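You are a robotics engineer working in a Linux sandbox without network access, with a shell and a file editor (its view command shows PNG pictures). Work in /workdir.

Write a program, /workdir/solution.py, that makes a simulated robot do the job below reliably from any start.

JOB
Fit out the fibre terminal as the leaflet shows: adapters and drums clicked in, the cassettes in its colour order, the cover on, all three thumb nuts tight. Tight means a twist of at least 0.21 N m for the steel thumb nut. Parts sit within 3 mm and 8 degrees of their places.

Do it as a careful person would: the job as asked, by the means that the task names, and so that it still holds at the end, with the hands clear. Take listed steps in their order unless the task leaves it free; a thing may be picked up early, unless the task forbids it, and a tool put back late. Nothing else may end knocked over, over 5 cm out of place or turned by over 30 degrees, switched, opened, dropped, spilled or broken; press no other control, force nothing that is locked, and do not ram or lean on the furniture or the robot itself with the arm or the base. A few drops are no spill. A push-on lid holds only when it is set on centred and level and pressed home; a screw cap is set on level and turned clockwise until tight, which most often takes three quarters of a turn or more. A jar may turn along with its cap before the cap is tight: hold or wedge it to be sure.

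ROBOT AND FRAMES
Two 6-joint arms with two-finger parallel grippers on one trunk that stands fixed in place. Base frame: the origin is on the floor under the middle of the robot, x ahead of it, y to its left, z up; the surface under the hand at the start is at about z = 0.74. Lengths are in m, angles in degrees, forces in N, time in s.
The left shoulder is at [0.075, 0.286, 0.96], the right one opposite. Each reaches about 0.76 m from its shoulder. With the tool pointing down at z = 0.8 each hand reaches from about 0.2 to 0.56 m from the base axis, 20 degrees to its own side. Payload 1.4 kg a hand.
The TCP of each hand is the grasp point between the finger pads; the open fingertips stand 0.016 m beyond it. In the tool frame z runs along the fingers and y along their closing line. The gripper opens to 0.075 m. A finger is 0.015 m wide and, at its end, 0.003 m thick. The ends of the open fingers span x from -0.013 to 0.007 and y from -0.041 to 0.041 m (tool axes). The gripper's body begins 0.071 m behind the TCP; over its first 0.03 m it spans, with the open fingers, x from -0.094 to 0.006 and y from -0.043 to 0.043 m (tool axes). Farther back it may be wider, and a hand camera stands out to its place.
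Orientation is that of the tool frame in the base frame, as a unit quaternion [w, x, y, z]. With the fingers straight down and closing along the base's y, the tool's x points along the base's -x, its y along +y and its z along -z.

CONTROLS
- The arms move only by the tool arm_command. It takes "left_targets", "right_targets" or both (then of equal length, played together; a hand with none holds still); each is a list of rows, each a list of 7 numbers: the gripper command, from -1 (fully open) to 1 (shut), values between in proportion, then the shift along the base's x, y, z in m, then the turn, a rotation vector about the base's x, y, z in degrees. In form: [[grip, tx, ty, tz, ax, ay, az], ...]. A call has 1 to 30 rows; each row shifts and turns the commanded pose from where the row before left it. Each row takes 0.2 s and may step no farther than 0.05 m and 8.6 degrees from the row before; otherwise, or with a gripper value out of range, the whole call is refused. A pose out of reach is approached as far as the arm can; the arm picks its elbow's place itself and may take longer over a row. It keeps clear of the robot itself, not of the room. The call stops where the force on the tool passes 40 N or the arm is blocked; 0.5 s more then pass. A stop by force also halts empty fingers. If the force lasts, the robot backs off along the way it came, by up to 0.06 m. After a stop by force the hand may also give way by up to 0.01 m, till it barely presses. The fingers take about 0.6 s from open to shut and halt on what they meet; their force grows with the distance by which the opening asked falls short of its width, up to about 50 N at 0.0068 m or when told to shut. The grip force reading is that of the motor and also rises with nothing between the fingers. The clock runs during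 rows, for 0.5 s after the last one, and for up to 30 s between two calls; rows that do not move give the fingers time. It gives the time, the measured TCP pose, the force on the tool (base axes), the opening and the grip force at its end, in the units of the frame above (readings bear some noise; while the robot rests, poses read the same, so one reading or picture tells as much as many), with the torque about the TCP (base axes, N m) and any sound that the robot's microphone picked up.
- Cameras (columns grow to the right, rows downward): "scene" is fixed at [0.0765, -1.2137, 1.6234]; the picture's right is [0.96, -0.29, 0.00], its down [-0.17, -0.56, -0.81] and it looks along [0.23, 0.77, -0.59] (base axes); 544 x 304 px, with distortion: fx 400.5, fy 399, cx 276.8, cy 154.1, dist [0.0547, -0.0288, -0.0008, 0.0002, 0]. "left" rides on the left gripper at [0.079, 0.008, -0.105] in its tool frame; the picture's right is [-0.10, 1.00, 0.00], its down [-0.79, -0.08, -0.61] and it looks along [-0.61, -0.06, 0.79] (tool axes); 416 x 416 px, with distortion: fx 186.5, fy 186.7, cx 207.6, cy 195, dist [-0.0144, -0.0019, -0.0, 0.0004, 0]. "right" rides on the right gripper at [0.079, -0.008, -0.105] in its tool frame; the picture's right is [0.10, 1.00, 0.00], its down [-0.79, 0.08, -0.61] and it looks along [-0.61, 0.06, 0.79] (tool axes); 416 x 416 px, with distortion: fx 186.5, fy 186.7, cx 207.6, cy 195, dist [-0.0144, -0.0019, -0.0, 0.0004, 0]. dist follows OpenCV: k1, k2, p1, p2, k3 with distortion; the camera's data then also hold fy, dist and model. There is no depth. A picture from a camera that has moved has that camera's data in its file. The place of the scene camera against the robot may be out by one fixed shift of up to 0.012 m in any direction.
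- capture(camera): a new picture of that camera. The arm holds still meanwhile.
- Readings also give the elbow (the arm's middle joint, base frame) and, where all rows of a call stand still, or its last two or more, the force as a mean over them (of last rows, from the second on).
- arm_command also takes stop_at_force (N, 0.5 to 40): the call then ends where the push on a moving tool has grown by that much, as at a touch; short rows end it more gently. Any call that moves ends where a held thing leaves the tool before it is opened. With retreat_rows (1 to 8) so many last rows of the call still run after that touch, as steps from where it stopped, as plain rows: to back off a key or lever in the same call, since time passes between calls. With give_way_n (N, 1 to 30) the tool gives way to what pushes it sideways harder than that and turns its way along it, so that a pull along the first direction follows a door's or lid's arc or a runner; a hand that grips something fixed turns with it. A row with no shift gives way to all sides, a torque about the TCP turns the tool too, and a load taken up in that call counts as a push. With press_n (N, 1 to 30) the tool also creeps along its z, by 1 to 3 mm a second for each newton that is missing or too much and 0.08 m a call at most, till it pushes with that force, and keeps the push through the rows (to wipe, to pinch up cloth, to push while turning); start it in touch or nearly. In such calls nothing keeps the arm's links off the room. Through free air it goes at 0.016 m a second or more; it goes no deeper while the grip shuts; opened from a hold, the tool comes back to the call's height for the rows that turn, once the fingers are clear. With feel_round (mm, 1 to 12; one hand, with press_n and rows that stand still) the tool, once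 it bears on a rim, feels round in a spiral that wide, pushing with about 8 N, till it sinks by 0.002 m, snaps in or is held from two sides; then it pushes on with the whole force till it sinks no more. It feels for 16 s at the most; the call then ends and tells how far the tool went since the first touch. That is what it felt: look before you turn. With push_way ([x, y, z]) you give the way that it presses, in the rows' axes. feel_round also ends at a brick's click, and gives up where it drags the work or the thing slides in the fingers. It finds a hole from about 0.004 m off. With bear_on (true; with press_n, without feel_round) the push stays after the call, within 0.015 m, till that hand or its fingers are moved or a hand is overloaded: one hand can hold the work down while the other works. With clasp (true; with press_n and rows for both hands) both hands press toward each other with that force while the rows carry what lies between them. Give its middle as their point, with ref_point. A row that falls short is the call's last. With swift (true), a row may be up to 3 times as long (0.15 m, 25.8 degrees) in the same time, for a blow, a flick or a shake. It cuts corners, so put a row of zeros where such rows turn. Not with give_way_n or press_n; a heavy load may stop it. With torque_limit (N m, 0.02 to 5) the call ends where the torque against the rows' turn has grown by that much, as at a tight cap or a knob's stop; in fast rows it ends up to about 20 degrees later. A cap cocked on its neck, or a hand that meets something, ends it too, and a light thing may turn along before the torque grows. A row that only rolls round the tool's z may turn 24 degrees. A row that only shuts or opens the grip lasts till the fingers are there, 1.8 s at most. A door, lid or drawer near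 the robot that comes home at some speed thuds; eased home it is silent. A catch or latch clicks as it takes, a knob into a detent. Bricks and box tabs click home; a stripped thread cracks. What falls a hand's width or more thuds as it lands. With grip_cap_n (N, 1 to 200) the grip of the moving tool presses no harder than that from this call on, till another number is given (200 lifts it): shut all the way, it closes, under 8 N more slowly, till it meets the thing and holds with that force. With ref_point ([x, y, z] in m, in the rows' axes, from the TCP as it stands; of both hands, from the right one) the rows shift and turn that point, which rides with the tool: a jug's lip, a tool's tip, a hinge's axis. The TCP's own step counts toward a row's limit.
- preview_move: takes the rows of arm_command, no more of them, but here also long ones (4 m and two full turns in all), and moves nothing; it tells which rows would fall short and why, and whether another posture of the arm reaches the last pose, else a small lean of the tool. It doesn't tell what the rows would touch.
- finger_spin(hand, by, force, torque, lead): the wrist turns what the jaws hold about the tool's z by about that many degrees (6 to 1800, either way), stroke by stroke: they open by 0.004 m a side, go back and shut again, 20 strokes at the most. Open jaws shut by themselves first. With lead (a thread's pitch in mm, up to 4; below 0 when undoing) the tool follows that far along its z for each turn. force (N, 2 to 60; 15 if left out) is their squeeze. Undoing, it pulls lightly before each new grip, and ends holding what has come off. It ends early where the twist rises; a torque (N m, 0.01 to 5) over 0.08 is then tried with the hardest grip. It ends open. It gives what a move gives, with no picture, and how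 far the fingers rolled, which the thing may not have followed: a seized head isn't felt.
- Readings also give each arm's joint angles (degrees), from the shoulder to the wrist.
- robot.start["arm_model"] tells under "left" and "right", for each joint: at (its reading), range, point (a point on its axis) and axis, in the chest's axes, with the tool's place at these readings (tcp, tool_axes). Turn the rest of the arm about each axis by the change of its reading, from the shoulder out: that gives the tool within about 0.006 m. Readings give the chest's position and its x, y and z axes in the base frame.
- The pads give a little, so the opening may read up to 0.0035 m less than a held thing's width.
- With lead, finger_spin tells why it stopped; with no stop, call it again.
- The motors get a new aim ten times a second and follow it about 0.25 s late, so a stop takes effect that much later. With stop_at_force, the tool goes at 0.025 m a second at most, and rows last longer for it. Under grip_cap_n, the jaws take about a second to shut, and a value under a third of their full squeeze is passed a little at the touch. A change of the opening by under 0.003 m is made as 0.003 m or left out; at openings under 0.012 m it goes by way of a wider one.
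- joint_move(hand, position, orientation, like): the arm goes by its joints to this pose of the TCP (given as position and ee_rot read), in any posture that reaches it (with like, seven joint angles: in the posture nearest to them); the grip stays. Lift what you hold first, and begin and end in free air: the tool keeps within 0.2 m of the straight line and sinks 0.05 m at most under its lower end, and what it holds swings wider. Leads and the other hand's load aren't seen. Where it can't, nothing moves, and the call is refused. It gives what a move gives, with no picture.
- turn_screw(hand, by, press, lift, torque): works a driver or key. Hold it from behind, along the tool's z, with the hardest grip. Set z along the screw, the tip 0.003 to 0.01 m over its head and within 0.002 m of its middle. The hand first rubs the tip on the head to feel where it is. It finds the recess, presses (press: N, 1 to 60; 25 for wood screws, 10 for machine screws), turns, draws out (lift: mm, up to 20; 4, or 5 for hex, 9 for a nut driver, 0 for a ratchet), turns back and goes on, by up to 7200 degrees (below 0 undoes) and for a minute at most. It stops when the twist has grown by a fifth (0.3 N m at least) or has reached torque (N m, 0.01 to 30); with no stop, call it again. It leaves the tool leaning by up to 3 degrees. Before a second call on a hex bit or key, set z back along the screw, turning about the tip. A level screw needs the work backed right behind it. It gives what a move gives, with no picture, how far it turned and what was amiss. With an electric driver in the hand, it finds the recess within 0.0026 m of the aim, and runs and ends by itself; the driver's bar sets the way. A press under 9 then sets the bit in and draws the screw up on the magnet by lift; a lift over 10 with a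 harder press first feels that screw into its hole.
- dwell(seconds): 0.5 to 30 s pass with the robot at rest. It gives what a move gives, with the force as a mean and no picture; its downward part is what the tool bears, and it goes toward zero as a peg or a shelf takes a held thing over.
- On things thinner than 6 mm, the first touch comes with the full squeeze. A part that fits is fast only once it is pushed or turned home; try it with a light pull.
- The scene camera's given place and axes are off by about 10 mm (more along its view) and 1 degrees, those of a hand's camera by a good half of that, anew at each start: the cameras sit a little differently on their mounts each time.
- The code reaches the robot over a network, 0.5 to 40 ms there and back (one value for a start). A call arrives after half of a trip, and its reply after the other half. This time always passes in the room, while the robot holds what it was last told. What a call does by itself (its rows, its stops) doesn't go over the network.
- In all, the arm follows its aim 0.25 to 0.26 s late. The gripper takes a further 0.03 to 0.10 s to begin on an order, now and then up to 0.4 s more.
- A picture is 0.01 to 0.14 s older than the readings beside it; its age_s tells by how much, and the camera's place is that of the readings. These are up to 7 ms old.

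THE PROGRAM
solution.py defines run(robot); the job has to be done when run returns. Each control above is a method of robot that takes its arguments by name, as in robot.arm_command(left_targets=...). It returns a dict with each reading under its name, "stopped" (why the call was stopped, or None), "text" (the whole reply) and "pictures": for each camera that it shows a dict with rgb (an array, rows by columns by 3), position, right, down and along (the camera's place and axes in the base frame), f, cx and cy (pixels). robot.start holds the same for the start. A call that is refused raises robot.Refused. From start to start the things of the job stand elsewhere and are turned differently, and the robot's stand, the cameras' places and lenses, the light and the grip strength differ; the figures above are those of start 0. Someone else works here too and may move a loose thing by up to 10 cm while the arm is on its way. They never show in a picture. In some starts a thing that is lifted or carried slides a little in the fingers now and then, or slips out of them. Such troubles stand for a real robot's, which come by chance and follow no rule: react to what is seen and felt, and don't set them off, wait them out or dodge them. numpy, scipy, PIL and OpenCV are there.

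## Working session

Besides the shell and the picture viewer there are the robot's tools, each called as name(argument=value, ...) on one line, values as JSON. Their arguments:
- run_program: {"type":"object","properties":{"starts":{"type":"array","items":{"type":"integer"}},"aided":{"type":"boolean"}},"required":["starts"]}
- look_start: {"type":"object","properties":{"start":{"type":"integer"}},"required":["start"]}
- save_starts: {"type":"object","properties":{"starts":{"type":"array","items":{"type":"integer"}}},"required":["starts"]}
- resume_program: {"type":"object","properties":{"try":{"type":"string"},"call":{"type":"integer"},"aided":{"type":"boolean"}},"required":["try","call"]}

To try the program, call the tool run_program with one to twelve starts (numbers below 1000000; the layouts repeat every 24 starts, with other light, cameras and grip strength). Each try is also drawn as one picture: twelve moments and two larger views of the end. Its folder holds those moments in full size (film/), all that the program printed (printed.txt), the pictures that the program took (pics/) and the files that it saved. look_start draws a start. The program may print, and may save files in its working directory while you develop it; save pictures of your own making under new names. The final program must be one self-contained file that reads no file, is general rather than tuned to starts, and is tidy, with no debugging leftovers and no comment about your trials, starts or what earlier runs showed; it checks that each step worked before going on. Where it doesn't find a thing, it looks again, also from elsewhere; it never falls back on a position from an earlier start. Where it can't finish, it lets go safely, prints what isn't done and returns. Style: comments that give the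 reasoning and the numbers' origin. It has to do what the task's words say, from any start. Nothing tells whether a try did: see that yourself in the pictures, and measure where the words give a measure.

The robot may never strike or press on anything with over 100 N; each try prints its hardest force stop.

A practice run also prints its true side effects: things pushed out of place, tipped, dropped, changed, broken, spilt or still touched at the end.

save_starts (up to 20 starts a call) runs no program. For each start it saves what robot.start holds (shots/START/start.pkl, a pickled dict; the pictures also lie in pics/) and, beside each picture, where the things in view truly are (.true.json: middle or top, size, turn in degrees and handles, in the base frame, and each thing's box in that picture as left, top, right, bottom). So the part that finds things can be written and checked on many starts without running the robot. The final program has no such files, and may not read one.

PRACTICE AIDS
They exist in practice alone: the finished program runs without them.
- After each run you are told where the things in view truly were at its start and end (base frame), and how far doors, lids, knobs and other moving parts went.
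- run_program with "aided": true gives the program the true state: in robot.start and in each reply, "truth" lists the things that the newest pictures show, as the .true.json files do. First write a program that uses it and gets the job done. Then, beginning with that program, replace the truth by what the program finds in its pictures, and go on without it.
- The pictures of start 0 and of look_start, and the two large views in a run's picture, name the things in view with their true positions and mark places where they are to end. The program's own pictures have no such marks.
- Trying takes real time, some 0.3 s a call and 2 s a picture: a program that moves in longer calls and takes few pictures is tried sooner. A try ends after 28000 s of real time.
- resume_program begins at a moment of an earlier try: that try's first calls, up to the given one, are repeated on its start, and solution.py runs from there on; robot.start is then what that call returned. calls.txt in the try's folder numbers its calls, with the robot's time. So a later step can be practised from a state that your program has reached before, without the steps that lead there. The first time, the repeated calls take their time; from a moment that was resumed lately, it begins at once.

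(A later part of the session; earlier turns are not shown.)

```bash
cd /workdir; cat src/c_parts.py
```

```text
# All sizes below were measured in close pictures of the hand cameras. A part's
# origin is the middle of its underside, with x along its longer side.

SLOTS = [(-75.8, 6.7)] + [(-44.3 + 37.9 * i, 13.2) for i in range(4)]  # middle, half width
RAIL_Y, STACK, CRADLE, MIDDLE_ROW, POST_X, NOTCHES = -55, (-55, 47), (62, 47), -8, 113, (-70, 0, 70)
HALF_X, HALF_Y, WALL, RIM, FLOOR = 130, 105, 3.4, 32.8, 3.1
LID = 33  # the cover's top, over its own rim
HANDLE = (-35, 35, -6.8, 6.8, LID, 57)
FINGERTIPS = np.array([[-6.5, 0, 16], [6.5, 0, 16]])  # the ends of a finger's edge, in tool axes


def housing_solids():
    """Boxes and tubes of the housing without its floor; -y is the notched front."""
    inner_x, inner_y = HALF_X - WALL, HALF_Y - WALL
    boxes = mirrored((inner_x, HALF_X, -HALF_Y, HALF_Y, FLOOR, RIM), y=False)
    boxes += [(-inner_x, inner_x, inner_y, HALF_Y, FLOOR, RIM), (-inner_x, inner_x, -HALF_Y, -inner_y, FLOOR, 11)]
    ends = [-inner_x] + [x + side for x in NOTCHES for side in (-11, 11)] + [inner_x]
    boxes += [(a, b, -HALF_Y, -inner_y, 11, RIM) for a, b in zip(ends[::2], ends[1::2])]
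    rail = [(-94, 94, -8, 8, FLOOR, 17)]
    ends = [-94] + [x + side * half for x, half in SLOTS for side in (-1, 1)] + [94]
    for a, b in zip(ends[::2], ends[1::2]):
        rail += mirrored((a, b, 1.7, 8, 17, 24), x=False)
    cradle = [(-36, 36, -20, 20, FLOOR, 9)] + mirrored((40.4, 44.8, -16, 16, FLOOR, 15.5), y=False)
    cradle += mirrored((30, 40, 25.3, 30, FLOOR, 15.7))
    tubes = [(*STACK, 2.7, 0, FLOOR, 46.6), (0, MIDDLE_ROW, 14.6, 11.6, FLOOR, 9)]
    for side in (-1, 1):
        tubes += [(STACK[0] + side * 38, STACK[1], 2.7, 0, FLOOR, 42.8), (side * 62, MIDDLE_ROW, 4.8, 0, FLOOR, 18.5),
                  (side * POST_X, 0, 8, 0, FLOOR, 63), (side * POST_X, 0, 2.7, 0, 63, 74)]
    return boxes + shifted(rail, 0, RAIL_Y) + shifted(cradle, *CRADLE), tubes


def adapter_shape(half, caps):
    boxes = [(-half, half, -13.7, 13.7, 0, 9)] + mirrored((half, half + 4.7, -1.5, 1.5, 0, 9), y=False)
    for x in caps:
        boxes += mirrored((x - 4.4, x + 4.4, 13.7, 18.9, 1, 8), x=False)
    return Shape(boxes, lines=[((-half, y, 9), (half, y, 9)) for y in (-4.25, 4.25)], spacing=1)


def cassette_shape():
    boxes = [(-50, 50, -28, 28, 0, 4)] + mirrored((-50, 50, 25.1, 28, 4, 9), x=False)
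    boxes += mirrored((47.1, 50, -25.1, 25.1, 4, 9), y=False)
    return Shape(boxes, [(0, 0, 9.2, 3.7, 4, 8.5)] + [(x, 0, 12.5, 11.1, 4, 7.5) for x in (-29, 29)])


def grommet_shape():
    return Shape([(-10.6, 10.6, -2.1, 2.1, 0, 22)] + mirrored((-14.2, 14.2, 2.1, 7.5, 0, 22), x=False), spacing=1)


def cover_shape():
    """The cover is clear, so its edges are drawn as lines that nothing of it hides."""
    label = np.array(rectangle(30.2, 7.3, LID))
    lines = rectangle(HALF_X, HALF_Y, LID) + rectangle(HALF_X, HALF_Y, 0)
    return Shape([HANDLE], lines=[*lines, *label + [0, 84.2, 0], *label - [0, 84.2, 0]], spacing=2)


def patch(xs, ys, z):
    return np.transpose(mesh(xs, ys, [z]))


def disc(radius, z):
    return np.vstack([[0, 0, 0], circle(8) * radius / 2, circle(8) * radius]) + z * UP


# Degrees about the jaws' closing line. At 52 the camera would be as low as the fingertips.
TILTS = (-8, 0, 8, 16, 22, 28, 35, 42, 49)


class Hold:
    """A way to hold a part: across width, with the fingers ending tip above its underside.

    It has one tool pose (in the part's axes) for each heading that the part's symmetry
    makes alike. A rough hold is off the middle, or steep, and only serves to fetch the part.
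    """

    def __init__(self, width, tip, tilt, headings, at=(0, 0), turn=0, rough=False):
        self.width, self.tip, self.tilt, self.rough = width, tip, tilt, rough or tilt > 35
        R = pointing(0, tilt * DEG)
        # The middle of the pads' ends comes over the place, their lowest corner to tip.
        position = -R @ [0, 0, 11]
        position[2] = tip - (FINGERTIPS @ R.T)[:, 2].min()
        self.headings = np.multiply(headings, DEG)
        self.pose = flat(*at, turn * DEG) @ frame(position, R)
        self.poses = flat(0, 0, self.headings) @ self.pose


class Kind:
    """A sort of thing. Its marks are points of known colour, the most telling first. Each of
    its grasps is (width, tip, place, turn), the first being the one by which it is fitted."""

    def __init__(self, name, count, shape, marks=(), grasps=(), hull=None):
        self.name, self.count, self.shape, self.marks = name, count, shape, marks
        self.round = not len(shape.boxes)
        self.height, self.radius = shape.high[2], shape.radius
        self.hull = hull or (shape if self.round else Shape([np.c_[shape.low, shape.high]], spacing=20))
        self.corners = np.array(list(itertools.product(*np.c_[shape.low, shape.high])))
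        self.half = shape.high[:2]
        sides = [np.linspace(a, b, int(np.linalg.norm(np.subtract(b, a)) / 12) + 2) for a, b in rectangle(*self.half, 0)]
        self.outline = circle(12) * self.radius if self.round else np.vstack(sides)
        headings = range(0, 360, 15 if self.round else 180)
        self.holds = [Hold(width, tip, tilt, headings, *place, rough=i > 0)
                      for i, (width, tip, *place) in enumerate(grasps) for tilt in TILTS]

    def beyond(self, poses, points):
        """How far, in plan view, points lie outside the footprint at each pose."""
        local = abs(apply(inverse(poses), points)[..., :2])
        if self.round:
            return np.linalg.norm(local, axis=-1) - self.radius
        x, y = np.moveaxis(local - self.half, -1, 0)
        return np.hypot(np.maximum(x, 0), np.maximum(y, 0)) + np.minimum(np.maximum(x, y), 0)


def adapter(colour, count, half, caps):
    marks = [(colour, patch(span(half - 2, 2.2), (-11, -8, 8, 11), 9)), ("pale", patch(span(half - 2, 2.2), [0], 9)),
             ("black", patch(caps, (-16.5, 16.5), 8))]
    return Kind(colour + " adapter", count, adapter_shape(half, caps), marks, [(38, 0)])


def housing():
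    """It is slid by a wall: at the corners' sides, the middles, and between the notches."""
    walls = Shape(*housing_solids(), spacing=20)
    shape = Shape([(-HALF_X, HALF_X, -HALF_Y, HALF_Y, 0, FLOOR), *walls.boxes.reshape(-1, 6)], walls.tubes, spacing=2.5)
    kind = Kind("housing", 1, shape, hull=walls)
    places = [((x, HALF_Y - WALL / 2), 0) for x in (-100, -35, 35, 100)] + [((HALF_X - WALL / 2, y), 90) for y in (-65, 65)]
    kind.holds = [Hold(WALL, 16, tilt, (0, 180), at, turn + flip)
                  for at, turn in places for flip in (0, 180) for tilt in (0, 16, 28)]
    return kind


HOUSING = housing()
SINGLE, TWIN = adapter("blue", 1, 6.4, [0]), adapter("green", 4, 12.9, [-6.4, 6.4])
SPLITTER = Kind("splitter", 1, Shape([(-40, 40, -25, 25, 0, 12)], lines=rectangle(32, 10.9, 12)),
                [("black", patch(span(36, 12), (-21, -16, 16, 21), 12)), ("pale", patch(span(24, 12), (-8, 8), 12))],
                [(50, 0), (50, 0, (-25, 0))])
CASSETTES = [Kind(colour + " cassette", 1, cassette_shape(), [(colour, patch(span(47, 15.7), span(25, 12.5), 7))],
                  [(56, 0), (56, 0, (-35, 0))])
             for colour in ("blue", "orange", "green", "brown")]  # from the bottom up, as in the leaflet
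NUT = Kind("thumb nut", 3, Shape(tubes=[(0, 0, 14, 0, 0, 15)], spacing=1), [("pale", disc(11, 15))], [(28, 3)])
CAPSULE = Kind("capsule", 1, Shape(tubes=[(0, 0, 11, 0, 0, 23), (0, 0, 11.2, 0, 23, 30)], spacing=1),
               [("orange", disc(8, 30))], [(22, 12)])
DRUM = Kind("drum", 2, Shape(tubes=[(0, 0, 14.5, 0, 0, 19.4), (0, 0, 16.4, 12.1, 19.4, 22)], spacing=1),
            [("yellow", disc(14, 22))], [(32, 7), (32, 13)])
GROMMET = Kind("grommet", 3, grommet_shape(), [("black", patch(span(12, 4), (-5, 5), 22))],
               [(15, 6), (15, 12, (-8, 0)), (29, 12, (0, 0), 90)])
COVER = Kind("cover", 1, cover_shape(),
             [("yellow", patch(span(27, 6.75), (80, 89), LID)), ("yellow", patch(span(27, 6.75), (-80, -89), LID)),
              ("pale", patch(span(30, 10), (-3, 3), 57))],
             [(14, LID + 3)], hull=Shape([(-HALF_X, HALF_X, -HALF_Y, HALF_Y, 0, LID), HANDLE], spacing=15))
KINDS = [COVER, SPLITTER, *CASSETTES, TWIN, SINGLE, DRUM, CAPSULE, GROMMET, NUT]

# What stays put: the strip that the adapters lie on, the leaflet on its easel (which leans
# back by 25 degrees from its front, -y), and the beam that carries the arms.
STRIP = Kind("strip", 1, Shape([(-130, 130, -7, 7, 0, 8)], spacing=20))
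EASEL = Shape([(-225, 225, 0.36 * z - 85, 85, z, z + 40) for z in range(0, 320, 40)], spacing=200)
LEAFLET = Kind("leaflet", 1, EASEL, hull=EASEL)
TRUNK = Kind("trunk", 1, Shape([(-135, 135, -380, 380, 0, 165)], spacing=200))


class Seat:
    """Where a part belongs in the housing. Its underside meets the guides at the height
    entry. It is pressed home with push (N), or, without one, till it clicks."""

    def __init__(self, name, kind, x, y, z, entry, push=None):
        self.name, self.kind, self.pose, self.push = name, kind, frame([x, y, z]), push
        self.depth = entry - z
        self.thing, self.fast = None, False


def leaflet_steps():
    """The seats of steps 2 to 10 of the leaflet; within each list the order is free."""
    sides = (("left", -1), ("right", 1))
    return [
        [Seat(f"adapter {i + 1}", TWIN if i else SINGLE, x, RAIL_Y, 17, 24) for i, (x, _) in enumerate(SLOTS)],
        [Seat("splitter", SPLITTER, *CRADLE, 9, 16, 10)],
        *[[Seat(kind.name, kind, *STACK, FLOOR + 9 * i, 46, 6)] for i, kind in enumerate(CASSETTES)],
        [Seat("stack nut", NUT, *STACK, FLOOR + 36, 46.6, 4)],
        [Seat("capsule", CAPSULE, 0, MIDDLE_ROW, FLOOR, 9, 8)]
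        + [Seat(f"{name} drum", DRUM, 62 * side, MIDDLE_ROW, FLOOR, 18.5) for name, side in sides],
        [Seat(f"grommet {i + 1}", GROMMET, x, WALL / 2 - HALF_Y, 11, RIM, 12) for i, x in enumerate(NOTCHES)],
        [Seat("cover", COVER, 0, 0, RIM, 44, 14)],
        [Seat(f"{name} cover nut", NUT, POST_X * side, 0, RIM + LID, 74, 4) for name, side in sides],
    ]


# The hand, in tool axes. At these depths z a finger runs from its front face back
# to the given x and is so thick; measured in pictures of one hand by the other.
FINGER_Z = np.array([16, 6, -5, -12, -22, -31, -44, -52])
FINGER_BACK = np.array([-6.5, -16, -27, -35, -47, -62, -96, -96])
FINGER_THICK = np.array([2.8, 4.5, 6.4, 7.6, 11.7, 15.5, 21.5, 24])
FINGER_FRONT = 6.8
BODY = [(-96, 10, -48, 48, -101, -62), (-76, -12, -32, 32, -170, -101)]
# The outline of a finger as its own camera sees it: x, y beyond half the opening, z.
FINGER_OUTLINE = np.array([(-39.9, 1.9, -23), (-22.8, 0.5, -5), (-5.5, 0.3, 16), (6.5, 0.3, 16),
                           (6.5, 2.8, 16), (7, 7.4, -11.5), (7.1, 11.7, -22), (7, 19.4, -40)])
TIP = frame([0, 0, 16])


def hand_pieces(opening):
    """Corner points of convex pieces that together make up the hand."""
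    pieces = [list(itertools.product(*np.reshape(box, (3, 2)))) for box in BODY]
    for side in (-1, 1):
        levels = [[(x, side * (opening / 2 + y), z) for x in (FINGER_FRONT, back) for y in (0, thick)]
                  for z, back, thick in zip(FINGER_Z, FINGER_BACK, FINGER_THICK)]
        levels.append([(x, y, -70) for x, y, _ in levels[-1]])
        pieces += [lower + upper for lower, upper in zip(levels, levels[1:])]
    return np.array(pieces, float)


def hand_points(opening, mount):
    """Points over the hand's surface, closest together near the fingertips."""
    points = []
    for z in (16, 12, 7, 1, -6, -14, -23, -33, -44, -54):
        back, thick = (np.interp(-z, -FINGER_Z, table) for table in (FINGER_BACK, FINGER_THICK))
        for x in np.linspace(back, FINGER_FRONT, int((FINGER_FRONT - back) / (6 - z / 8)) + 2):
            points += [(x, side * (opening / 2 + y), z) for side in (-1, 1) for y in (0, thick)]
    for box in BODY:
        points += itertools.product(np.linspace(*box[:2], 5), np.linspace(*box[2:4], 5), box[5:])
    # The camera is a 20 mm cube just behind its lens, on a stick from the motor.
    cube = apply(mount, list(itertools.product((-11, 0, 11), (-11, 0, 11), (-22, 0))))
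    return np.vstack([points, cube, np.linspace((-12, 0, -120), cube.mean(0), 6)])
```

```bash
cd /workdir; cat src/d_vision.py
```

```text
# ---------------------------------------------------------------- pictures

# Spreads (mm, radians) of what is known about a pose before a picture is fitted.
UNKNOWN = np.array([50, 50, 50, 0.3, 0.3, 0.3])
STANDING = np.array([50, 50, 1.0, 0.004, 0.004, 1.0])
LEANING = np.array([50, 50, 1.0, 0.15, 0.15, 1.0])


class Shot:
    """One picture of a hand camera, with the state of its arm."""

    def __init__(self, picture, arm):
        self.rgb = np.ascontiguousarray(picture["rgb"])
        self.size = np.array(self.rgb.shape[1::-1])
        self.focal = np.array([picture["f"], picture["fy"]])
        self.centre = np.array([picture["cx"], picture["cy"]])
        self.lens = np.array(picture["dist"], float)
        self.arm, self.q, self.opening = arm, arm.q.copy(), arm.opening
        self.refresh()

    def refresh(self):
        """Work out the camera's place anew, from what is now known about the arm."""
        self.tool = self.arm.true_pose(self.q)
        self.pose = self.tool @ self.arm.mount
        self._fingers = self._grain = self._image = self._colours = None

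    @property
    def image(self):
        if self._image is None:
            self._image = cv2.GaussianBlur(self.rgb.astype(np.float32), (0, 0), 0.6)
        return self._image

    @property
    def fingers(self):
        """Mask of the pixels that the hand itself takes up."""
        if self._fingers is None:
            mask = np.zeros(self.rgb.shape[:2], np.uint8)
            for piece in hand_pieces(self.opening):
                corners = np.clip(self.pixels(apply(self.tool, piece)), -2000, 2000)
                cv2.fillConvexPoly(mask, cv2.convexHull((corners * 8).astype(np.int32)), 1, shift=3)
            self._fingers = cv2.dilate(mask, np.ones((3, 3))) > 0
        return self._fingers

    @property
    def grain(self):
        """Edge normals as complex numbers of twice their angle, of size near 1 at a clear edge."""
        if self._grain is None:
            gx, gy = (cv2.Sobel(self.image, -1, *d, scale=1 / 8) for d in ((1, 0), (0, 1)))
            xx, yy, xy = (cv2.GaussianBlur(g.mean(2), (0, 0), 0.5) for g in (gx * gx, gy * gy, gx * gy))
            faint = 4.0  # grey levels a pixel; the grain of a bare surface stays below it
            self._grain = (xx - yy + 2j * xy) / (xx + yy + faint ** 2) * ~self.fingers
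        return self._grain

    @property
    def colours(self):
        """Masks of the colours, judged against the blue of the table to undo cast and exposure.

        The limits part the clusters that the parts' pixels form, from full glare to shade.
        """
        if self._colours is None:
            light = np.log(self.image + 10)
            ground = patch(np.arange(300, 760, 8), span(560, 8), 0)
            ground = ground[self.shows(ground) & (np.linalg.norm(ground - self.pose[:3, 3], axis=1) < 2 * self.pose[2, 3])]
            u, v = self.pixels(ground).astype(int).T
            r, g, b = light[v, u].T
            table = light[v, u][(b - r > 0.07) & (b - r < 0.4) & (abs(2 * g - r - b - 0.07) < 0.1) & (g > 4.5)]
            if len(table) > 150:
                self.arm.table_colour = np.median(table[table[:, 1] >= np.percentile(table[:, 1], 40)], 0)
            r, g, b = np.moveaxis(light - self.arm.table_colour, -1, 0)
            cool, lime, bright = b - r, g - (r + b) / 2, (r + g + b) / 3
            warm = cool < -0.32
            green = ~warm & (lime > 0.09 + 0.3 * np.maximum(cool, 0))
            blue = ~green & (cool > 0.03) & ((lime < 0.12 * cool - 0.045) | (cool > 0.5))
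            yellow = warm & (lime > -0.06 - 0.08 * cool) & (bright > 0.1 + 0.6 * cool)
            red, dull = (cool < -0.38) & ~yellow, bright < 0.45 * cool - 0.03
            plain = ~green & ~blue & (cool > -0.38)
            self._colours = dict(
                green=green, blue=blue, yellow=yellow, orange=red & ~dull, brown=red & dull,
                black=plain & (bright < np.where(cool < -0.06, -0.28, -0.6)),
                pale=plain & ~yellow & (cool < -0.09) & (bright > -0.28),
                table=plain & (cool > -0.08) & (bright > -0.45))
        return self._colours

    def pixels(self, points):
        local = (points - self.pose[:3, 3]) @ self.pose[:3, :3]
        depth = np.maximum(local[..., 2], 1.0)
        x, y = local[..., 0] / depth, local[..., 1] / depth
        r = np.minimum(x * x + y * y, 4)
        k1, k2, p1, p2 = self.lens[:4]
        gain = 1 + k1 * r + k2 * r * r
        u = x * gain + 2 * p1 * x * y + p2 * (r + 2 * x * x)
        v = y * gain + 2 * p2 * x * y + p1 * (r + 2 * y * y)
        return np.stack([u, v], -1) * self.focal + self.centre

    def plan_view(self, xs, ys, z):
        """The picture laid on a level grid, and where the grid is in free view."""
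        points = np.stack(np.broadcast_arrays(xs[:, None], ys, z), -1)
        return self.sample(self.pixels(points)), self.shows(points)

    def sample(self, uv, image=None):
        return cv2.remap(self.image if image is None else image, uv.astype(np.float32), None,
                         cv2.INTER_CUBIC, borderMode=cv2.BORDER_REPLICATE)

    def shows(self, points, others=()):
        """Which points are in the picture and hidden neither by the hand nor by other things."""
        uv = self.pixels(points)
        seen = (uv > 2).all(-1) & (uv < self.size - 3).all(-1)
        u, v = np.rint(uv[seen]).astype(int).T
        seen[seen] = ~self.fingers[v, u]
        for shape, pose in others:
            back = inverse(pose)
            seen[seen] = ~shape.hides(apply(back, self.pose[:3, 3]), apply(back, points[seen]), 0.3)
        return seen

    def visible(self, shape, pose, others=()):
        edges = shape.edges(apply(inverse(pose), self.pose[:3, 3]))
        seen = self.shows(apply(pose, edges[0]), others)
        return [part[seen] for part in edges]

    def normals(self, pose, points, ways):
        """Pixels of edge points, the edges' normals there, and pixels per mm along them."""
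        uv = self.pixels(apply(pose, points))
        along = self.pixels(apply(pose, points + ways)) - uv
        scale = np.linalg.norm(along, axis=-1) + 1e-9
        return uv, along[..., ::-1] * [-1, 1] / scale[..., None], scale

    def measure(self, pose, points, ways, runs, radius):
        """For each edge point: how far the picture's edge lies off it (pixels), the weight
        of that finding, and how the point moves across its edge with a step of the pose."""
        uv, normal, scale = self.normals(pose, points, ways)
        offsets = span(radius + 0.5, 0.5)
        profile = self.sample(uv[:, None] + normal[:, None] * offsets[:, None])
        slope, offsets = profile[:, 2:] - profile[:, :-2], offsets[1:-1]
        # Averaging with the neighbours on the same edge brings out faint edges.
        joined = (runs[1:] == runs[:-1]).astype(np.float32)
        total = slope.copy()
        total[1:] += slope[:-1] * joined[:, None, None]
        total[:-1] += slope[1:] * joined[:, None, None]
        g = np.sqrt((total ** 2).mean(2)) / (1 + np.r_[0, joined] + np.r_[joined, 0])[:, None]
        peak = (g[:, 1:-1] >= g[:, :-2]) & (g[:, 1:-1] > np.maximum(g[:, 2:], 2))
        appeal = peak * np.sqrt(g[:, 1:-1]) * np.exp(-0.5 * (offsets[1:-1] / (0.6 * radius)) ** 2)
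        best, row, found = appeal.argmax(1) + 1, np.arange(len(g)), peak.any(1)
        a, b, c = g[row, best - 1], g[row, best], g[row, best + 1]
        off = found * (offsets[best] + 0.25 * (a - c) / np.minimum(a - 2 * b + c, -1e-6))
        weight = found * np.minimum(b / 20, 1) * np.minimum(scale, 1)
        relative = inverse(self.pose) @ pose
        local = apply(relative, points)
        pull = normal * self.focal / local[:, 2:]
        pull = np.c_[pull, -(pull * local[:, :2]).sum(1) / local[:, 2]] @ relative[:3, :3]
        return off, weight, np.c_[pull, np.cross(points, pull)]

    def fit(self, shape, pose, spread, radii=(3, 2, 2, 1.5), others=(), anchor=None):
        """The pose near the given one that lays the shape's edges on the picture's, and the
        share of its edge points that then lie within 0.8 pixel of one."""
        anchor = pose if anchor is None else anchor
        prior = np.diag(np.asarray(spread, float) ** -2)
        for i, radius in enumerate(radii):
            if i % 3 == 0:
                edges = self.visible(shape, pose, others)
            if len(edges[0]) < 12:
                return pose, 0.0
            off, weight, J = self.measure(pose, *edges, radius)
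            step, back = np.zeros(6), prior @ step_to(pose, anchor)
            for width in (0.6, 0.25, 0.2, 0.2):
                w = weight / (1 + ((off - J @ step) / (radius * width)) ** 2) ** 1.5
                step = np.linalg.solve(J.T @ (J * w[:, None]) + prior, J.T @ (w * off) + back)
            pose = nudged(pose, step)
        return pose, float(np.mean((abs(off - J @ step) < 0.8) & (weight > 0)))

    def scan(self, shape, poses, others=(), most=160):
        """How well the shape's edges agree with the picture at each of many similar poses."""
        points, ways, _ = self.visible(shape, poses[len(poses) // 2], others)
        if len(points) < 12:
            return np.zeros(len(poses))
        thinned = slice(None, None, len(points) // most + 1)
        uv, normal, _ = self.normals(poses, points[thinned], ways[thinned])
        u, v = np.moveaxis(np.clip(np.rint(uv), 0, self.size - 1).astype(int), -1, 0)
        return (self.grain[v, u] * (normal[..., 0] - 1j * normal[..., 1]) ** 2).real.mean(-1)

    def search(self, shape, poses, spread, others=(), tries=3, radii=(3, 2, 2, 1.5)):
        """Fit from the most promising of many poses; the best result and its share of edges."""
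        scores = self.scan(shape, poses, others)
        corners = self.pixels(apply(poses, [shape.low, shape.high])).reshape(len(poses), -1)
        results = []
        for _ in range(tries):
            i = scores.argmax()
            results.append(self.fit(shape, poses[i], spread, radii, others))
            scores[abs(corners - corners[i]).max(1) < 3] = -1
        return max(results, key=lambda result: result[1])


def best_oblong(field, xs, ys, half, border, yaws):
    """Pose of the oblong that holds most of a field (+1 to -1 on a level grid) and
    has least of it in a border, between the given distances, round it."""
    reach = span(np.hypot(*half) + border[1], xs[1] - xs[0])
    grid = np.stack(np.broadcast_arrays(reach[:, None], reach, 0), -1)
    found = []
    for yaw in np.multiply(yaws, DEG):
        beyond = (abs(grid @ rot(2, yaw))[..., :2] - half).max(-1)
        kernel = (beyond < 0) - 1.5 * ((beyond > border[0]) & (beyond < border[1]))
        score = cv2.filter2D(field.astype(np.float32), -1, kernel.astype(np.float32), borderType=cv2.BORDER_CONSTANT)
        i, j = np.unravel_index(np.where(field > 0, score, -np.inf).argmax(), score.shape)
        found.append((score[i, j], xs[i], ys[j], yaw))
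    return flat(*max(found)[1:])


def find_housing(shot):
    """The housing's pose in a picture from above, or None.

    It is sought as a pale, colourless oblong on the blue table; the fit of its
    inner ribs and pins then tells it from the leaflet and shows how it is turned.
    """
    xs, ys = np.arange(200, 900, 6), np.arange(-500, 500, 6)
    view, seen = shot.plan_view(xs, ys, 15)
    blueness = (view[..., 2] - view[..., 0]) / (view.mean(-1) + 10)
    pale = (blueness < np.percentile(blueness[seen], 75) / 3) & (view.min(-1) > 90)
    pale &= np.hypot(xs[:, None] - shot.pose[0, 3], ys - shot.pose[1, 3]) < 1.3 * shot.pose[2, 3] + 150
    guess = best_oblong(np.where(pale, 1, -1) * seen * (xs[:, None] < 800), xs, ys, HOUSING.half, (5, 25), range(0, 180, 6))
    results = [refind_housing(shot, guess @ flat(0, 0, quarter * 90 * DEG), 25, tries=2) for quarter in range(4)]
    # Before calibration the table may seem tipped by 6 degrees and 25 mm too high or low.
    doubts = [sign * size * np.eye(6)[i] for i, size in ((2, 15), (3, 5 * DEG), (4, 5 * DEG)) for sign in (1, -1)]
    for doubt, (pose, _) in itertools.product(doubts, list(results)):
        if max(share for _, share in results) < 0.75:
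            results.append(refind_housing(shot, slid_along_view(shot, pose, doubt), 10, tries=1))
    pose, share = max(results, key=lambda result: result[1])
    DEV.fit(shot, 'housing', pose, share, 'find')  #dbg
    return pose if share > 0.7 else None


def slid_along_view(shot, pose, step):
    """The pose after a step, put back on its line of sight."""
    eye, changed = shot.pose[:3, 3], nudged(pose, step)
    sight = pose[:3, 3] - eye
    return frame(eye + sight * (changed[2, 3] - eye[2]) / sight[2], changed[:3, :3])


def refind_housing(shot, guess, reach, others=(), tries=3):
    """Fit the housing within reach (mm) and reach / 4 degrees of a guess, however it is tipped."""
    poses = around(guess, span(reach, 2.5), span(reach / 4, 1.5))
    return shot.search(HOUSING.shape, poses, UNKNOWN, others, tries, (6, 5, 4, 3, 2, 2, 1.5))


def paint_match(shot, kind, poses, others=()):
    """How well the kind's colours lie at each pose, up to 1, and whether it would be in view.

    Its marks should show their colours, and a border round the first should not.
    """
    def share(colour, points):
        seen = shot.shows(points, others)
        u, v = np.moveaxis(np.rint(shot.pixels(points) * seen[..., None]).astype(int), -1, 0)
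        return (shot.colours[colour][v, u] & seen).sum(1) / np.maximum(seen.sum(1), 1), seen.mean(1)

    colour, points = kind.marks[0]
    middle, half = points.mean(0), np.ptp(points, axis=0) / 2 + 7
    ways = circle(24) if kind.round else circle(24) / abs(circle(24)).max(1, keepdims=True)
    border, centre = apply(poses, middle + ways * half), apply(poses, [middle])
    # On the camera's side the part's flank shows, so there the border lies at its foot.
    facing = ((border - centre) * (shot.pose[:3, 3] - centre))[..., :2].sum(-1) > 0
    border[..., 2] -= facing * middle[2] * (kind is not COVER)
    shares, seen = np.array([share(colour, apply(poses, points)) for colour, points in kind.marks]).transpose(1, 0, 2)
    spill, border_seen = share(colour, border)
    return (shares[0] + shares.mean(0)) / 2 - spill, (seen.min(0) > 0.5) & (seen[0] > 0.8) & (border_seen > 0.6)


def best_painted(shot, kind, poses, others=()):
    """The middle one of the poses at which the kind's colours lie best, and its match."""
    match = paint_match(shot, kind, poses, others)[0]
    best = np.flatnonzero(match > match.max() - 0.03)
    corners = apply(poses[best], kind.corners).reshape(len(best), -1)
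    i = best[np.linalg.norm(corners - corners.mean(0), axis=1).argmin()]
    return poses[i], match[i]


def spot(shot, kind, z, others=()):
    """Poses at the height z where the picture shows the kind's colours, with their matches."""
    colour, points = kind.marks[0]
    middle = points.mean(0)
    size = np.sqrt(np.prod(np.ptp(points[:, :2], axis=0) + 4))
    reach = span(max(1.3 * shot.pose[2, 3], 280), 2)
    xs, ys = (shot.pose[i, 3] + reach for i in (0, 1))
    grid = np.stack(np.broadcast_arrays(xs[:, None], ys, z + middle[2]), -1)
    mask = shot.sample(shot.pixels(grid), shot.colours[colour].astype(np.float32)) * shot.shows(grid)
    blobs = cv2.GaussianBlur(mask, (0, 0), size / 7) - 0.8 * cv2.GaussianBlur(mask, (0, 0), size / 3.5)
    peaks = np.argwhere((blobs == cv2.dilate(blobs, np.ones((9, 9)))) & (blobs > 0.2))
    found = []
    for i, j in sorted(peaks, key=lambda peak: -blobs[tuple(peak)])[:kind.count + 12]:
        turns = [0] if kind.round else span(175, 7) if kind is COVER else span(85, 12)
        step = max(2, size / 15)
        poses = around(flat(xs[i], ys[j], 0, z), span(3 * step, step), turns) @ frame(-middle * [1, 1, 0])
        pose, match = best_painted(shot, kind, poses)
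        if match > 0.4:
            poses = around(pose, span(step, step / 3), [0] if kind.round else span(9, 3))
            pose = best_painted(shot, kind, poses)[0]
            match, seen = paint_match(shot, kind, pose[None], others)
            found += [(match[0], pose)] if seen[0] and match[0] > 0.5 else []
    return found
```

```bash
cd /workdir; cat src/e_arm.py
```

```text
# -------------------------------------------------------------------- arms

STIFFNESS = np.array([80, 80, 80, 10, 10, 10]) * 1e3  # N mm a radian, from pressing on the table
LEAST_BEND = 22 * DEG  # with a straighter elbow the arm follows its rows late and badly
WIDEST = 75.0
SHUT = 0.0


class Arm:
    """One arm. Its true joint angles are the readings plus offsets that calibration finds."""

    def __init__(self, robot, name):
        self.robot, self.name, self.shoulder = robot, name, SHOULDERS[name]
        self.side = np.sign(self.shoulder[1])
        self.offsets = np.zeros(6)
        self.read(robot.start)
        picture = robot.start["pictures"][name]
        axes = Rotation.from_matrix(np.transpose([picture[k] for k in ("right", "down", "along")]))
        self.lean = np.zeros(3)
        self.bracket = inverse(self.tool) @ frame(np.multiply(picture["position"], 1e3) - TABLE, axes.as_matrix())
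        self.aim, self.goal, self.asked = self.q, self.tool, WIDEST
        self.trim = np.zeros(3)  # shift of the aim that makes up for friction and sag
        self.weight = 0.0  # of what is held, in N
        self.thing = self.hold = self.grip = None  # what is held, how, and its pose in the tool's axes
        self.heard = ""
        self.table_colour = np.log([160.0, 183, 190])  # as this camera last saw it
        self.in_step = True  # whether the robot's commanded pose is known to be self.aim

    def read(self, reply):
        """Take in the readings. The position has the finest steps, so it is trusted most."""
        w, x, y, z = reply[self.name + "_ee_rot"]
        angles = np.delete(reply[self.name + "_joint angles"], 2) - [0, 0, 0, 0, 90, 0]
        angles = angles * DEG * [-self.side, 1, 1, 1, -self.side, -self.side]
        position = np.multiply(reply[self.name + "_position"], 1e3) - TABLE
        pose, J = forward(self.shoulder, angles)
        turn = rot_vector(Rotation.from_quat([x, y, z, w]).as_matrix() @ pose[:3, :3].T)
        scale = np.r_[[1 / 0.1] * 3, [1 / 0.0006] * 3]  # rounding of the readings: mm, radians
        A, b = J * scale[:, None], np.r_[position - pose[:3, 3], turn] * scale
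        self.q = angles + np.linalg.solve(A.T @ A + np.eye(6) / 0.0006 ** 2, A.T @ b)
        self.opening = reply[self.name + "_grip_width"] * 1e3
        self.force = np.array(reply[self.name + "_contact_force"], float)

    def true_pose(self, q):
        return forward(self.shoulder, q + self.offsets)[0]

    @property
    def mount(self):
        """The camera's pose in the tool's axes; a lean about the fingertips keeps them where they are seen."""
        return nudged(TIP, np.r_[0, 0, 0, self.lean]) @ inverse(TIP) @ self.bracket

    @property
    def tool(self):
        return self.true_pose(self.q)

    def leeway(self, poses):
        """How far (mm) these poses lie inside the arm's working range.

        The range ends where the elbow is nearly straight, and 3 degrees before
        each stop; there a degree counts as 3 mm.
        """
        q, short = backward(self.shoulder, poses)
        read = q - self.offsets
        stops = np.minimum(read - RANGES[:, 0], RANGES[:, 1] - read).min(-1) / DEG - 3
        slack = (UPPER_ARM + FOREARM) * (1 - np.cos((LEAST_BEND + self.offsets[2]) / 2))
        return np.minimum(3 * stops, -short - slack)

    def aim_for(self, pose, push=(0, 0, 0), twist=0.0):
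        """The reading to ask for so that the tool comes to the pose and pushes with
        that force and that twist (N mm) about the vertical."""
        q = backward(self.shoulder, moved(pose, self.trim), LEAST_BEND + self.offsets[2] - 3 * DEG)[0]
        wrench = np.r_[np.add(push, self.weight * UP), 0, 0, twist]
        aim = q - self.offsets + forward(self.shoulder, q)[1].T @ wrench / STIFFNESS
        return np.clip(aim, RANGES[:, 0] + DEG, RANGES[:, 1] - DEG)

    def take_in(self, reply):
        self.read(reply)
        self.heard += " ".join(line for line in reply["text"].splitlines() if line.startswith("heard"))
        if reply["stopped"]:
            self.aim, self.goal, self.trim, self.in_step = self.q, self.tool, np.zeros(3), False
            raise Trouble(f"the {self.name} arm {reply['stopped']}")

    def play(self, aims, opening=None, stride=45, **options):
        """Go through the aims by the joints, in rows of at most stride mm, 8 degrees, and 11 at a joint."""
        self.asked = self.asked if opening is None else min(opening, WIDEST)
        rows, last = [], forward(self.shoulder, self.aim)[0]
        for aim in aims:
            for count in itertools.count(int(abs(aim - self.aim).max() / (11 * DEG)) + 1):
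                poses = [last] + [forward(self.shoulder, q)[0] for q in np.linspace(self.aim, aim, count + 1)[1:]]
                steps = np.array([np.r_[b[:3, 3] - a[:3, 3], rot_vector(b[:3, :3] @ a[:3, :3].T) / DEG]
                                  for a, b in zip(poses, poses[1:])])
                if (np.linalg.norm(steps.reshape(-1, 2, 3), axis=2) <= [stride, 8.2]).all():
                    break
            rows += [[1 - 2 * self.asked / WIDEST, *(s[:3] / 1e3), *s[3:]] for s in steps]
            self.aim, last = aim, poses[-1]
        for i in range(0, len(rows), 30):
            targets = {self.name + "_targets": np.array(rows[i:i + 30]).tolist()}
            self.take_in(self.robot.arm_command(**targets, **options))

    def line(self, goal, down=0.0, **options):
        """Move in a straight line, ending with a downward push of so many N."""
        step = step_to(self.goal, goal)
        count = int(max(np.linalg.norm(step[:3]) / 25, np.linalg.norm(step[3:]) / (7 * DEG))) + 1
        shares = np.arange(1, count + 1) / count
        aims = [self.aim_for(between(self.goal, goal, s), -down * UP * (s == 1)) for s in shares]
        self.goal = goal
        self.play(aims, **options)

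    def touch(self, goal, down=3.0):
        """Come down onto something at 25 mm a second; four times that may strike with 40 N."""
        self.line(goal, down, stride=5)

    def cross(self, goal, height, fence, opening=None):
        """Go straight up, across by the joints, and straight down to the goal. On the way
        across, the hand and its load stay above the height and short of x = fence."""
        bulk = hand_points(WIDEST, self.mount)
        if self.thing:
            bulk = np.vstack([bulk, apply(self.grip, self.thing.kind.corners)])

        def column(pose):
            rise = max(height - apply(pose, bulk)[:, 2].min(), 0)
            return [raised(pose, z) for z in np.linspace(0, rise, int(np.ceil(rise / 35)) + 1)]

        up, down = column(self.goal), column(goal)[::-1]
        if not self.in_step:
            self.play([self.aim_for(pose) for pose in up])
            self.fall_in()
            up = up[-1:]
        a, b = (backward(self.shoulder, pose, LEAST_BEND)[0] for pose in (up[-1], down[0]))
        count = int(max(apart(up[-1], down[0]) / 80, abs(b - a).max() / (25 * DEG))) + 1
        across = [column(forward(self.shoulder, q)[0])[-1] for q in np.linspace(a, b, count + 1)[1:-1]]
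        across = [moved(pose, [min(fence - apply(pose, bulk)[:, 0].max(), 0), 0, 0]) for pose in across]
        self.goal, self.trim = goal, np.zeros(3)
        self.play([self.aim_for(pose) for pose in up[1:] + across + down + [goal]], opening)

    def fall_in(self):
        """A stop leaves the commanded pose unknown; a joint move to the present aim sets it anew."""
        pose = forward(self.shoulder, self.aim)[0]
        x, y, z, w = Rotation.from_matrix(pose[:3, :3]).as_quat()
        position = ((pose[:3, 3] + TABLE) / 1e3).tolist()
        self.take_in(self.robot.joint_move(hand=self.name, position=position, orientation=[w, x, y, z]))
        self.in_step = True

    def settle(self, goal, within=(1.0, 1.0, 2.0), tries=4, **options):
        """Move to a pose in free air and correct the aim till the readings agree with it."""
        for _ in range(tries):
            self.line(goal, **options)
            miss = goal[:3, 3] - self.tool[:3, 3]
            if (abs(miss) < within).all():
                break
            self.trim = self.trim + 0.7 * np.clip(miss, -8, 8)

    def jaws(self, opening, **options):
        self.play([self.aim], opening, **options)

    def look(self):
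        picture = self.robot.capture(camera=self.name)["pictures"][self.name]
        shot = Shot(picture, self)
        DEV.shot(shot)  #dbg
        return shot

    def find_fingers(self, shots):
        """Set the camera's place on its mount by the outlines of the open fingers.

        It may be 20 mm off, mostly along the view. The fingers are darker than
        nearly anything behind them, so only clear edges count.
        """
        def outline(opening):
            corners = [(FINGER_OUTLINE + [0, opening / 2, 0]) * [1, side, 1] for side in (-1, 1)]
            return Shape(lines=[pair for c in corners for pair in zip(c, c[1:])], spacing=1)

        views = [(shot, outline(shot.opening)) for shot in shots]
        shifts = np.transpose(mesh(span(9, 1), span(9, 1), span(22, 2))) @ self.mount[:3, :3].T
        scores = 0
        for shot, shape in views[:4]:
            shot.refresh()
            shot.fingers[:] = False
            scores = scores + shot.scan(shape, shot.tool @ frame(shifts), most=60)
        shift = shifts[scores.argmax()]
        for radius in (3, 2, 1.5, 1.5):
            found = []
            for shot, shape in views:
                off, weight, J = shot.measure(shot.tool @ frame(shift), *shape.edges(self.mount[:3, 3]), radius)
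                found.append(np.c_[J[:, :3], off, weight ** 2 / (1 + (off / (0.3 * radius)) ** 2)])
            J, off, weight = np.split(np.vstack(found), [3, 4], axis=1)
            shift = shift + np.linalg.solve(J.T @ (J * weight) + 0.01 * np.eye(3), J.T @ (weight * off)).ravel()
        self.bracket = moved(self.bracket, -shift)
        for shot in shots:
            shot.refresh()
```

```bash
cd /workdir; cat src/f_bench.py
```

```text
# --------------------------------------------------------------- the bench

CROSSING = 112  # least height of a hand between places: the handle of the fitted cover is 90 high


class Thing:
    """A part, at a pose on the bench or on its seat in the housing, or a fixture."""

    def __init__(self, kind, pose):
        self.kind, self.pose, self.seat = kind, pose, None
        self.held = False

    @property
    def upright(self):
        return self.pose[2, 2] > np.cos(8 * DEG)

    def gap(self, kind, poses):
        """Room in plan view between this thing and one of that kind at each pose, up to 80 mm."""
        room = np.minimum(self.kind.beyond(self.pose, poses[:, :3, 3]) - kind.radius, 80)
        near = room < 80
        inside = room[near] + kind.radius - kind.half.min()
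        room[near] = np.minimum(kind.beyond(poses[near], apply(self.pose, self.kind.outline)).min(-1), inside)
        return np.minimum(room, 80)


class Bench:
    """What is known of the work place, and how the cameras find it out."""

    def __init__(self, robot):
        self.arms = [Arm(robot, name) for name in SHOULDERS]
        self.housing = Thing(HOUSING, flat(540, 0))  # only where to look first
        self.things = []
        self.fixtures = [Thing(TRUNK, np.eye(4))]
        self.strip = self.leaflet = self.table = None
        self.parked = set()
        self.surveys = 0

    @property
    def loose(self):
        return [thing for thing in self.things if not thing.seat and not thing.held]

    def set_housing(self, pose):
        self.housing.pose = pose
        for thing in self.things:
            if thing.seat:
                thing.pose = pose @ thing.seat.pose

    def forget(self, thing):
        self.things.remove(thing)
        if thing.seat:
            thing.seat.thing, thing.seat.fast = None, False

    def obstacles(self, *but):
        return [t for t in [self.housing] + self.things + self.fixtures if t not in but and not t.held]

    def screens(self, *but):
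        """Things that may hide others from a camera."""
        return [(t.kind.shape, t.pose) for t in self.things if t not in but and not t.held and t.kind is not COVER]

    def on_table(self, kind, poses):
        """How far the footprint lies inside the table's edges at each pose."""
        corners = apply(poses, kind.outline if kind.round else kind.corners)[..., :2]
        return np.minimum(corners - self.table[0], self.table[1] - corners).min((-1, -2))

    def clearance(self, arm, poses, opening, obstacles):
        """The least room round the hand at each pose, beyond a margin, up to 8 mm.

        The margin is 1.5 mm at the fingertips and grows by 0.04 of the distance
        from them, for a tool that leans two degrees more than it should.
        """
        points = hand_points(opening, arm.mount)
        margin = 1.5 + 0.04 * np.linalg.norm(points - TIP[:3, 3], axis=1)
        world = apply(poses, points)
        room = np.where(points[:, 2] < 0, world[..., 2], np.inf)
        for thing in obstacles:
            hull = thing.kind.hull
            if len(poses) and apart(poses, thing.pose).min() < hull.radius + 200:
                local = apply(inverse(thing.pose), world)
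                near = ((local > hull.low - 15) & (local < hull.high + 15)).all(-1)
                room[near] = np.minimum(room[near], hull.distance(local[near]))
        return np.minimum((room - margin).min(1), 8)

    # ---- moving a camera about

    def travel(self, arm, goal, opening=None):
        """Take one hand to a pose, with the other out of its way."""
        for other in self.arms:
            if other is not arm:
                self.park(other)
        self.parked.discard(arm)
        # At the crossing height the leaflet has leant 40 mm back from its foot.
        fence = apply(self.leaflet.pose, LEAFLET.outline)[:, 0].min() + 20 if self.leaflet else np.inf
        arm.cross(goal, CROSSING, fence, opening)

    def park(self, arm):
        if arm not in self.parked:
            arm.cross(frame([270, 420 * arm.side, 230], pointing(25 * DEG * arm.side, 0)), CROSSING, np.inf)
            self.parked.add(arm)

    def vantages(self, arm, target, distances):
        """Poses that show the target from these distances, 16 degrees from the tool's z,
        in the half of the picture that the fingers leave free; also their tilts and rolls."""
        heading = np.arctan2(*(target - arm.shoulder)[1::-1])
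        yaw, tilt, roll, distance = mesh(heading + span(30, 30) * DEG, np.arange(0, 41, 8) * DEG,
                                         span(90, 30) * DEG, distances)
        R = pointing(yaw, tilt, roll)
        sight = arm.mount[:3, 3] + np.outer(distance, [-np.sin(16 * DEG), 0, np.cos(16 * DEG)])
        poses = frame(target - np.einsum("nij,nj->ni", R, sight), R)
        good = (arm.leeway(poses) > 5) & (poses[:, 2, 3] > CROSSING) & (poses[:, 1, 3] * arm.side > -170)
        good[good] = self.clearance(arm, raised(poses[good], -25), WIDEST, self.obstacles()) > 5
        return poses[good], tilt[good], roll[good]

    def look_at(self, arm, target, distance, turn=0.0):
        """A picture of the target from as steeply above as may be, with a roll near turn (degrees)."""
        poses, tilt, roll = self.vantages(arm, np.asarray(target, float), np.multiply(distance, [1, 1.2, 1.5, 1.9]))
        if not len(poses):
            raise Trouble(f"the {arm.name} camera cannot get a view")
        far = np.linalg.norm(poses[:, :3, 3] - target, axis=1)
        best = poses[np.argmin(tilt / DEG + 0.25 * abs(roll / DEG - turn) + 0.15 * far)]
        self.travel(arm, best, None if arm.thing else WIDEST)
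        return arm.look()

    def nearest_arm(self, point):
        return min(self.arms, key=lambda arm: abs(arm.shoulder[1] - point[1]) + 80 * (arm in self.parked))

    # ---- the housing, and the arms' errors

    def sight_housing(self, shot, reach, others=()):
        """The housing as this picture shows it near where it is expected, or None."""
        pose, share = refind_housing(shot, self.housing.pose, reach, self.screens() + list(others))
        DEV.fit(shot, 'housing', pose, share)  #dbg
        DEV('housing', DEV.six(step_to(self.housing.pose, pose)), share)  #dbg
        # A fit that barely moves the housing needs less evidence than one that does.
        moved_by = abs(apply(pose, HOUSING.corners) - apply(self.housing.pose, HOUSING.corners)).max()
        level = not self.table or (abs(pose[2, 3]) < 12 and pose[2, 2] > np.cos(3 * DEG))
        return pose if level and share > (0.55 if moved_by < 6 else 0.64) else None

    def seek_housing(self, arm):
        """Look for the housing from one place after another; the picture and its pose in it."""
        for dx, dy, turn in ((0, 0, 0), (0, 0, -60), (-70, 50, 30), (70, -50, -30), (-70, -70, 0), (70, 70, 60)):
            shot = self.look_at(arm, self.housing.pose[:3, 3] + [dx, dy, 0], 360, turn * arm.side)
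            pose = self.sight_housing(shot, 25)
            pose = find_housing(shot) if pose is None else pose
            if pose is not None:
                self.set_housing(levelled(pose))
                return shot, pose
        raise Trouble("the housing is not to be seen")

    def calibrate(self):
        """Find each arm's joint offsets from views of the housing in very different postures."""
        sightings = []
        for arm in self.arms:
            arm.find_fingers([Shot(arm.robot.start["pictures"][arm.name], arm)])
        for arm in self.arms:
            shot, pose = self.seek_housing(arm)
            own = [(shot, inverse(shot.pose) @ pose)]
            poses = self.vantages(arm, self.housing.pose[:3, 3], (270, 350))[0]
            angles = backward(arm.shoulder, poses)[0] * [3, 2, 2, 1.5, 1.5, 0.5]  # by their usual ranges
            chosen = [np.linalg.norm(angles - angles.mean(0), axis=1).argmax()]
            while len(chosen) < 7:
                chosen.append(np.linalg.norm(angles[:, None] - angles[chosen], axis=2).min(1).argmax())
            for i in sorted(chosen, key=lambda i: angles[i, 5] * arm.side):
                self.fit_arms(sightings + own)
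                self.travel(arm, poses[i])
                shot = arm.look()
                pose = self.sight_housing(shot, 25)
                pose = find_housing(shot) if pose is None else pose
                if pose is not None:
                    own.append((shot, inverse(shot.pose) @ pose))
            arm.find_fingers([shot for shot, _ in own])
            sightings += own
        self.fit_arms(sightings)

    def fit_arms(self, sightings):
        """Joint offsets, camera leans and the housing's place that best explain the sightings.

        A sighting is good to about 1 mm and 0.25 degrees, and one far off counts for little.
        Offsets are expected within 3 degrees, a camera's lean about the fingertips within 0.4.
        """
        def unpack(x):
            for arm, part in zip(self.arms, x[3:].reshape(2, 9)):
                arm.offsets, arm.lean = part[:6], part[6:]
            return flat(*x[:3])

        def misses(x):
            housing = unpack(x)
            steps = [step_to(housing, shot.arm.true_pose(shot.q) @ shot.arm.mount @ seen) for shot, seen in sightings]
            steps = np.array(steps) / np.repeat([1, 0.25 * DEG], 3)
            size = (steps ** 2).mean(1, keepdims=True) / 6 + 1e-9
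            steps *= np.sqrt(np.log1p(size) / size)
            return np.r_[steps.ravel(), x[3:] / np.tile(np.repeat([3, 0.4], [6, 3]) * DEG, 2)]

        x = np.concatenate([self.housing.pose[:2, 3], [yaw_of(self.housing.pose)]]
                           + [np.r_[arm.offsets, arm.lean] for arm in self.arms])
        result = least_squares(misses, x, x_scale=np.r_[100, 100, np.ones(19)], method="lm", xtol=1e-4, ftol=1e-4)
        self.set_housing(unpack(result.x))
        DEV('fit_arms', len(sightings), result.x[:2], result.x[2:] / DEG, 'rms', np.sqrt((result.fun[:-18].reshape(-1, 6) ** 2).mean(1)))  #dbg

    # ---- the table and the loose parts

    def survey(self):
        """Pictures of the whole table. Each further survey takes them from other places."""
        x, y, turn = ((0, 0, 0), (-50, 70, 60), (50, -60, -60), (0, 110, -30))[self.surveys % 4]
        self.surveys += 1
        places = ((500, 130), (340, 130), (340, 400), (500, 400), (660, 400), (660, 130))
        return [self.look_at(arm, [a + x, (b + y) * arm.side, 0], 330, turn)
                for arm in sorted(self.arms, key=lambda arm: arm in self.parked) for a, b in places]

    def map_table(self, shots):
        """Find the table's edges, the strip and the leaflet by where bare table is seen."""
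        xs, ys = np.arange(150, 1000, 3), np.arange(-800, 800, 3)
        grid = np.stack(np.broadcast_arrays(xs[:, None], ys, 3), -1)
        votes = weights = 0
        for shot in shots:
            way = shot.pose[:3, 3] - grid
            weight = shot.shows(grid) * (way[..., 2] / np.linalg.norm(way, axis=-1)) ** 8
            votes = votes + weight * shot.sample(shot.pixels(grid), np.where(shot.colours["table"], -1.0, 1.0))
            weights = weights + weight
        taken = votes / (weights + 1e-4)  # from -1, bare, to +1
        bare = taken < -0.3
        front = xs[np.argmax(bare[:, abs(ys) < 450].mean(1) > 0.4)]
        sides = ys[bare[(xs > front) & (xs < front + 450)].mean(0) > 0.5]
        self.table = [[front, sides.min()], [front + 520, sides.max()]]
        taken *= (xs[:, None] > front + 10) & (ys > sides.min() + 10) & (ys < sides.max() - 10)
        taken *= HOUSING.beyond(self.housing.pose, grid) > 10
        self.strip = Thing(STRIP, best_oblong(taken, xs, ys, STRIP.half, (3, 12), 90 + span(4, 1)))
        behind = taken * (xs[:, None] > self.strip.pose[0, 3] + 280)
        self.leaflet = Thing(LEAFLET, best_oblong(behind, xs, ys, LEAFLET.half - [5, 0], (3, 25), -90 + span(12, 1.5)))
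        self.fixtures += [self.strip, self.leaflet]
        DEV('table', np.ravel(self.table), 'strip', DEV.xyw(self.strip.pose), 'leaflet', DEV.xyw(self.leaflet.pose))  #dbg

    def rests(self, kind, pose):
        """How a part at about this pose may be lying: as it is or, if it is an adapter
        by the strip, flat on the table, flat on the strip, or leaning on the strip's end."""
        beyond = STRIP.beyond(self.strip.pose, pose[:3, 3])
        if kind not in (SINGLE, TWIN) or beyond > 22 or pose[2, 3] > 12:
            return [pose]
        along = (inverse(self.strip.pose) @ pose)[0, 3]
        rests = [levelled(pose, STRIP.height * (beyond < 2))]
        if abs(along) > STRIP.half[0] - 12:
            outward = np.sign(along * pose[:3, 0] @ self.strip.pose[:3, 0])
            rests += [levelled(pose, 6) @ frame(R=rot(1, outward * tilt * DEG)) for tilt in (16, 25)]
        return rests

    def sight(self, shot, kind, pose, reach, others):
        """A loose part's pose in a picture, within reach of a guess, and how sure that is (up to 1)."""
        turns = [0] if kind.round else span(reach / 2, 3)
        pose = best_painted(shot, kind, around(pose, span(reach, max(2, reach / 10)), turns), others)[0]
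        results = []
        for rest in self.rests(kind, pose):
            level = rest[2, 2] > np.cos(8 * DEG)
            rest = slid_along_view(shot, pose, step_to(pose, rest))
            poses = around(rest, span(4, max(1, kind.radius / 80)), [0] if kind.round else span(min(8, 400 / kind.radius), 1.5))
            found, share = shot.search(kind.shape, poses, STANDING if level else LEANING, others)
            match = paint_match(shot, kind, found[None], others)[0][0]
            DEV.fit(shot, kind.name, found, share, f'm{match:.2f}')  #dbg
            # The fit may have drifted along the view, and a round part's turn means nothing.
            found = slid_along_view(shot, found, np.r_[found[:3, :3].T @ UP * (rest - found)[2, 3], 0, 0, 0])
            found = frame(found[:3, 3], rest[:3, :3]) if kind.round else levelled(found, rest[2, 3]) if level else found
            results.append((found, min(share + 0.15 * (kind is COVER), match + 0.1) + 0.05 * level))
        return max(results, key=lambda result: result[1])

    def take_stock(self, shots):
        """Add the parts that these pictures show and that are not yet known."""
        for kind in KINDS:
            if sum(thing.kind is kind for thing in self.things) >= kind.count:
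                continue
            screens = self.screens() + [(HOUSING.shape, self.housing.pose)]
            spots = [(shot, match, pose) for shot in shots for match, pose in spot(shot, kind, 0, screens)]
            found = []
            for shot, match, pose in sorted(spots, key=lambda s: self.obliqueness(s[0], s[2])):
                if not self.is_vacant(kind, pose) or sum(apart(pose, p) < 12 for _, p in found) > 1:
                    continue
                # A true part shows in most of the pictures that have its place in view.
                votes = sum(max([m for s, m, p in spots if s is other and apart(p, pose) < 16], default=0) for other in shots)
                views = sum(self.obliqueness(other, pose) < 1.2 and paint_match(other, kind, pose[None], screens)[1][0]
                            for other in shots)
                pose, sureness = self.sight(shot, kind, pose, 4, screens)
                found.append((sureness * min(votes / (views + 0.3), 1), pose))
            for score, pose in sorted(found, key=lambda pair: -pair[0]):
                DEV.stock(kind, score, pose, self.is_vacant(kind, pose))  #dbg
                if score > 0.25 and self.is_vacant(kind, pose) and sum(t.kind is kind for t in self.things) < kind.count:
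                    self.things.append(Thing(kind, pose))

    @staticmethod
    def obliqueness(shot, pose):
        return apart(shot.pose, pose) / shot.pose[2, 3]

    def is_vacant(self, kind, pose):
        """Whether a part could lie here: on the table, and not in something else."""
        others = [t for t in self.obstacles() if t is not self.strip or kind not in (SINGLE, TWIN)]
        return self.on_table(kind, pose) > -5 and all(t.gap(kind, pose[None])[0] > -7 for t in others)
```

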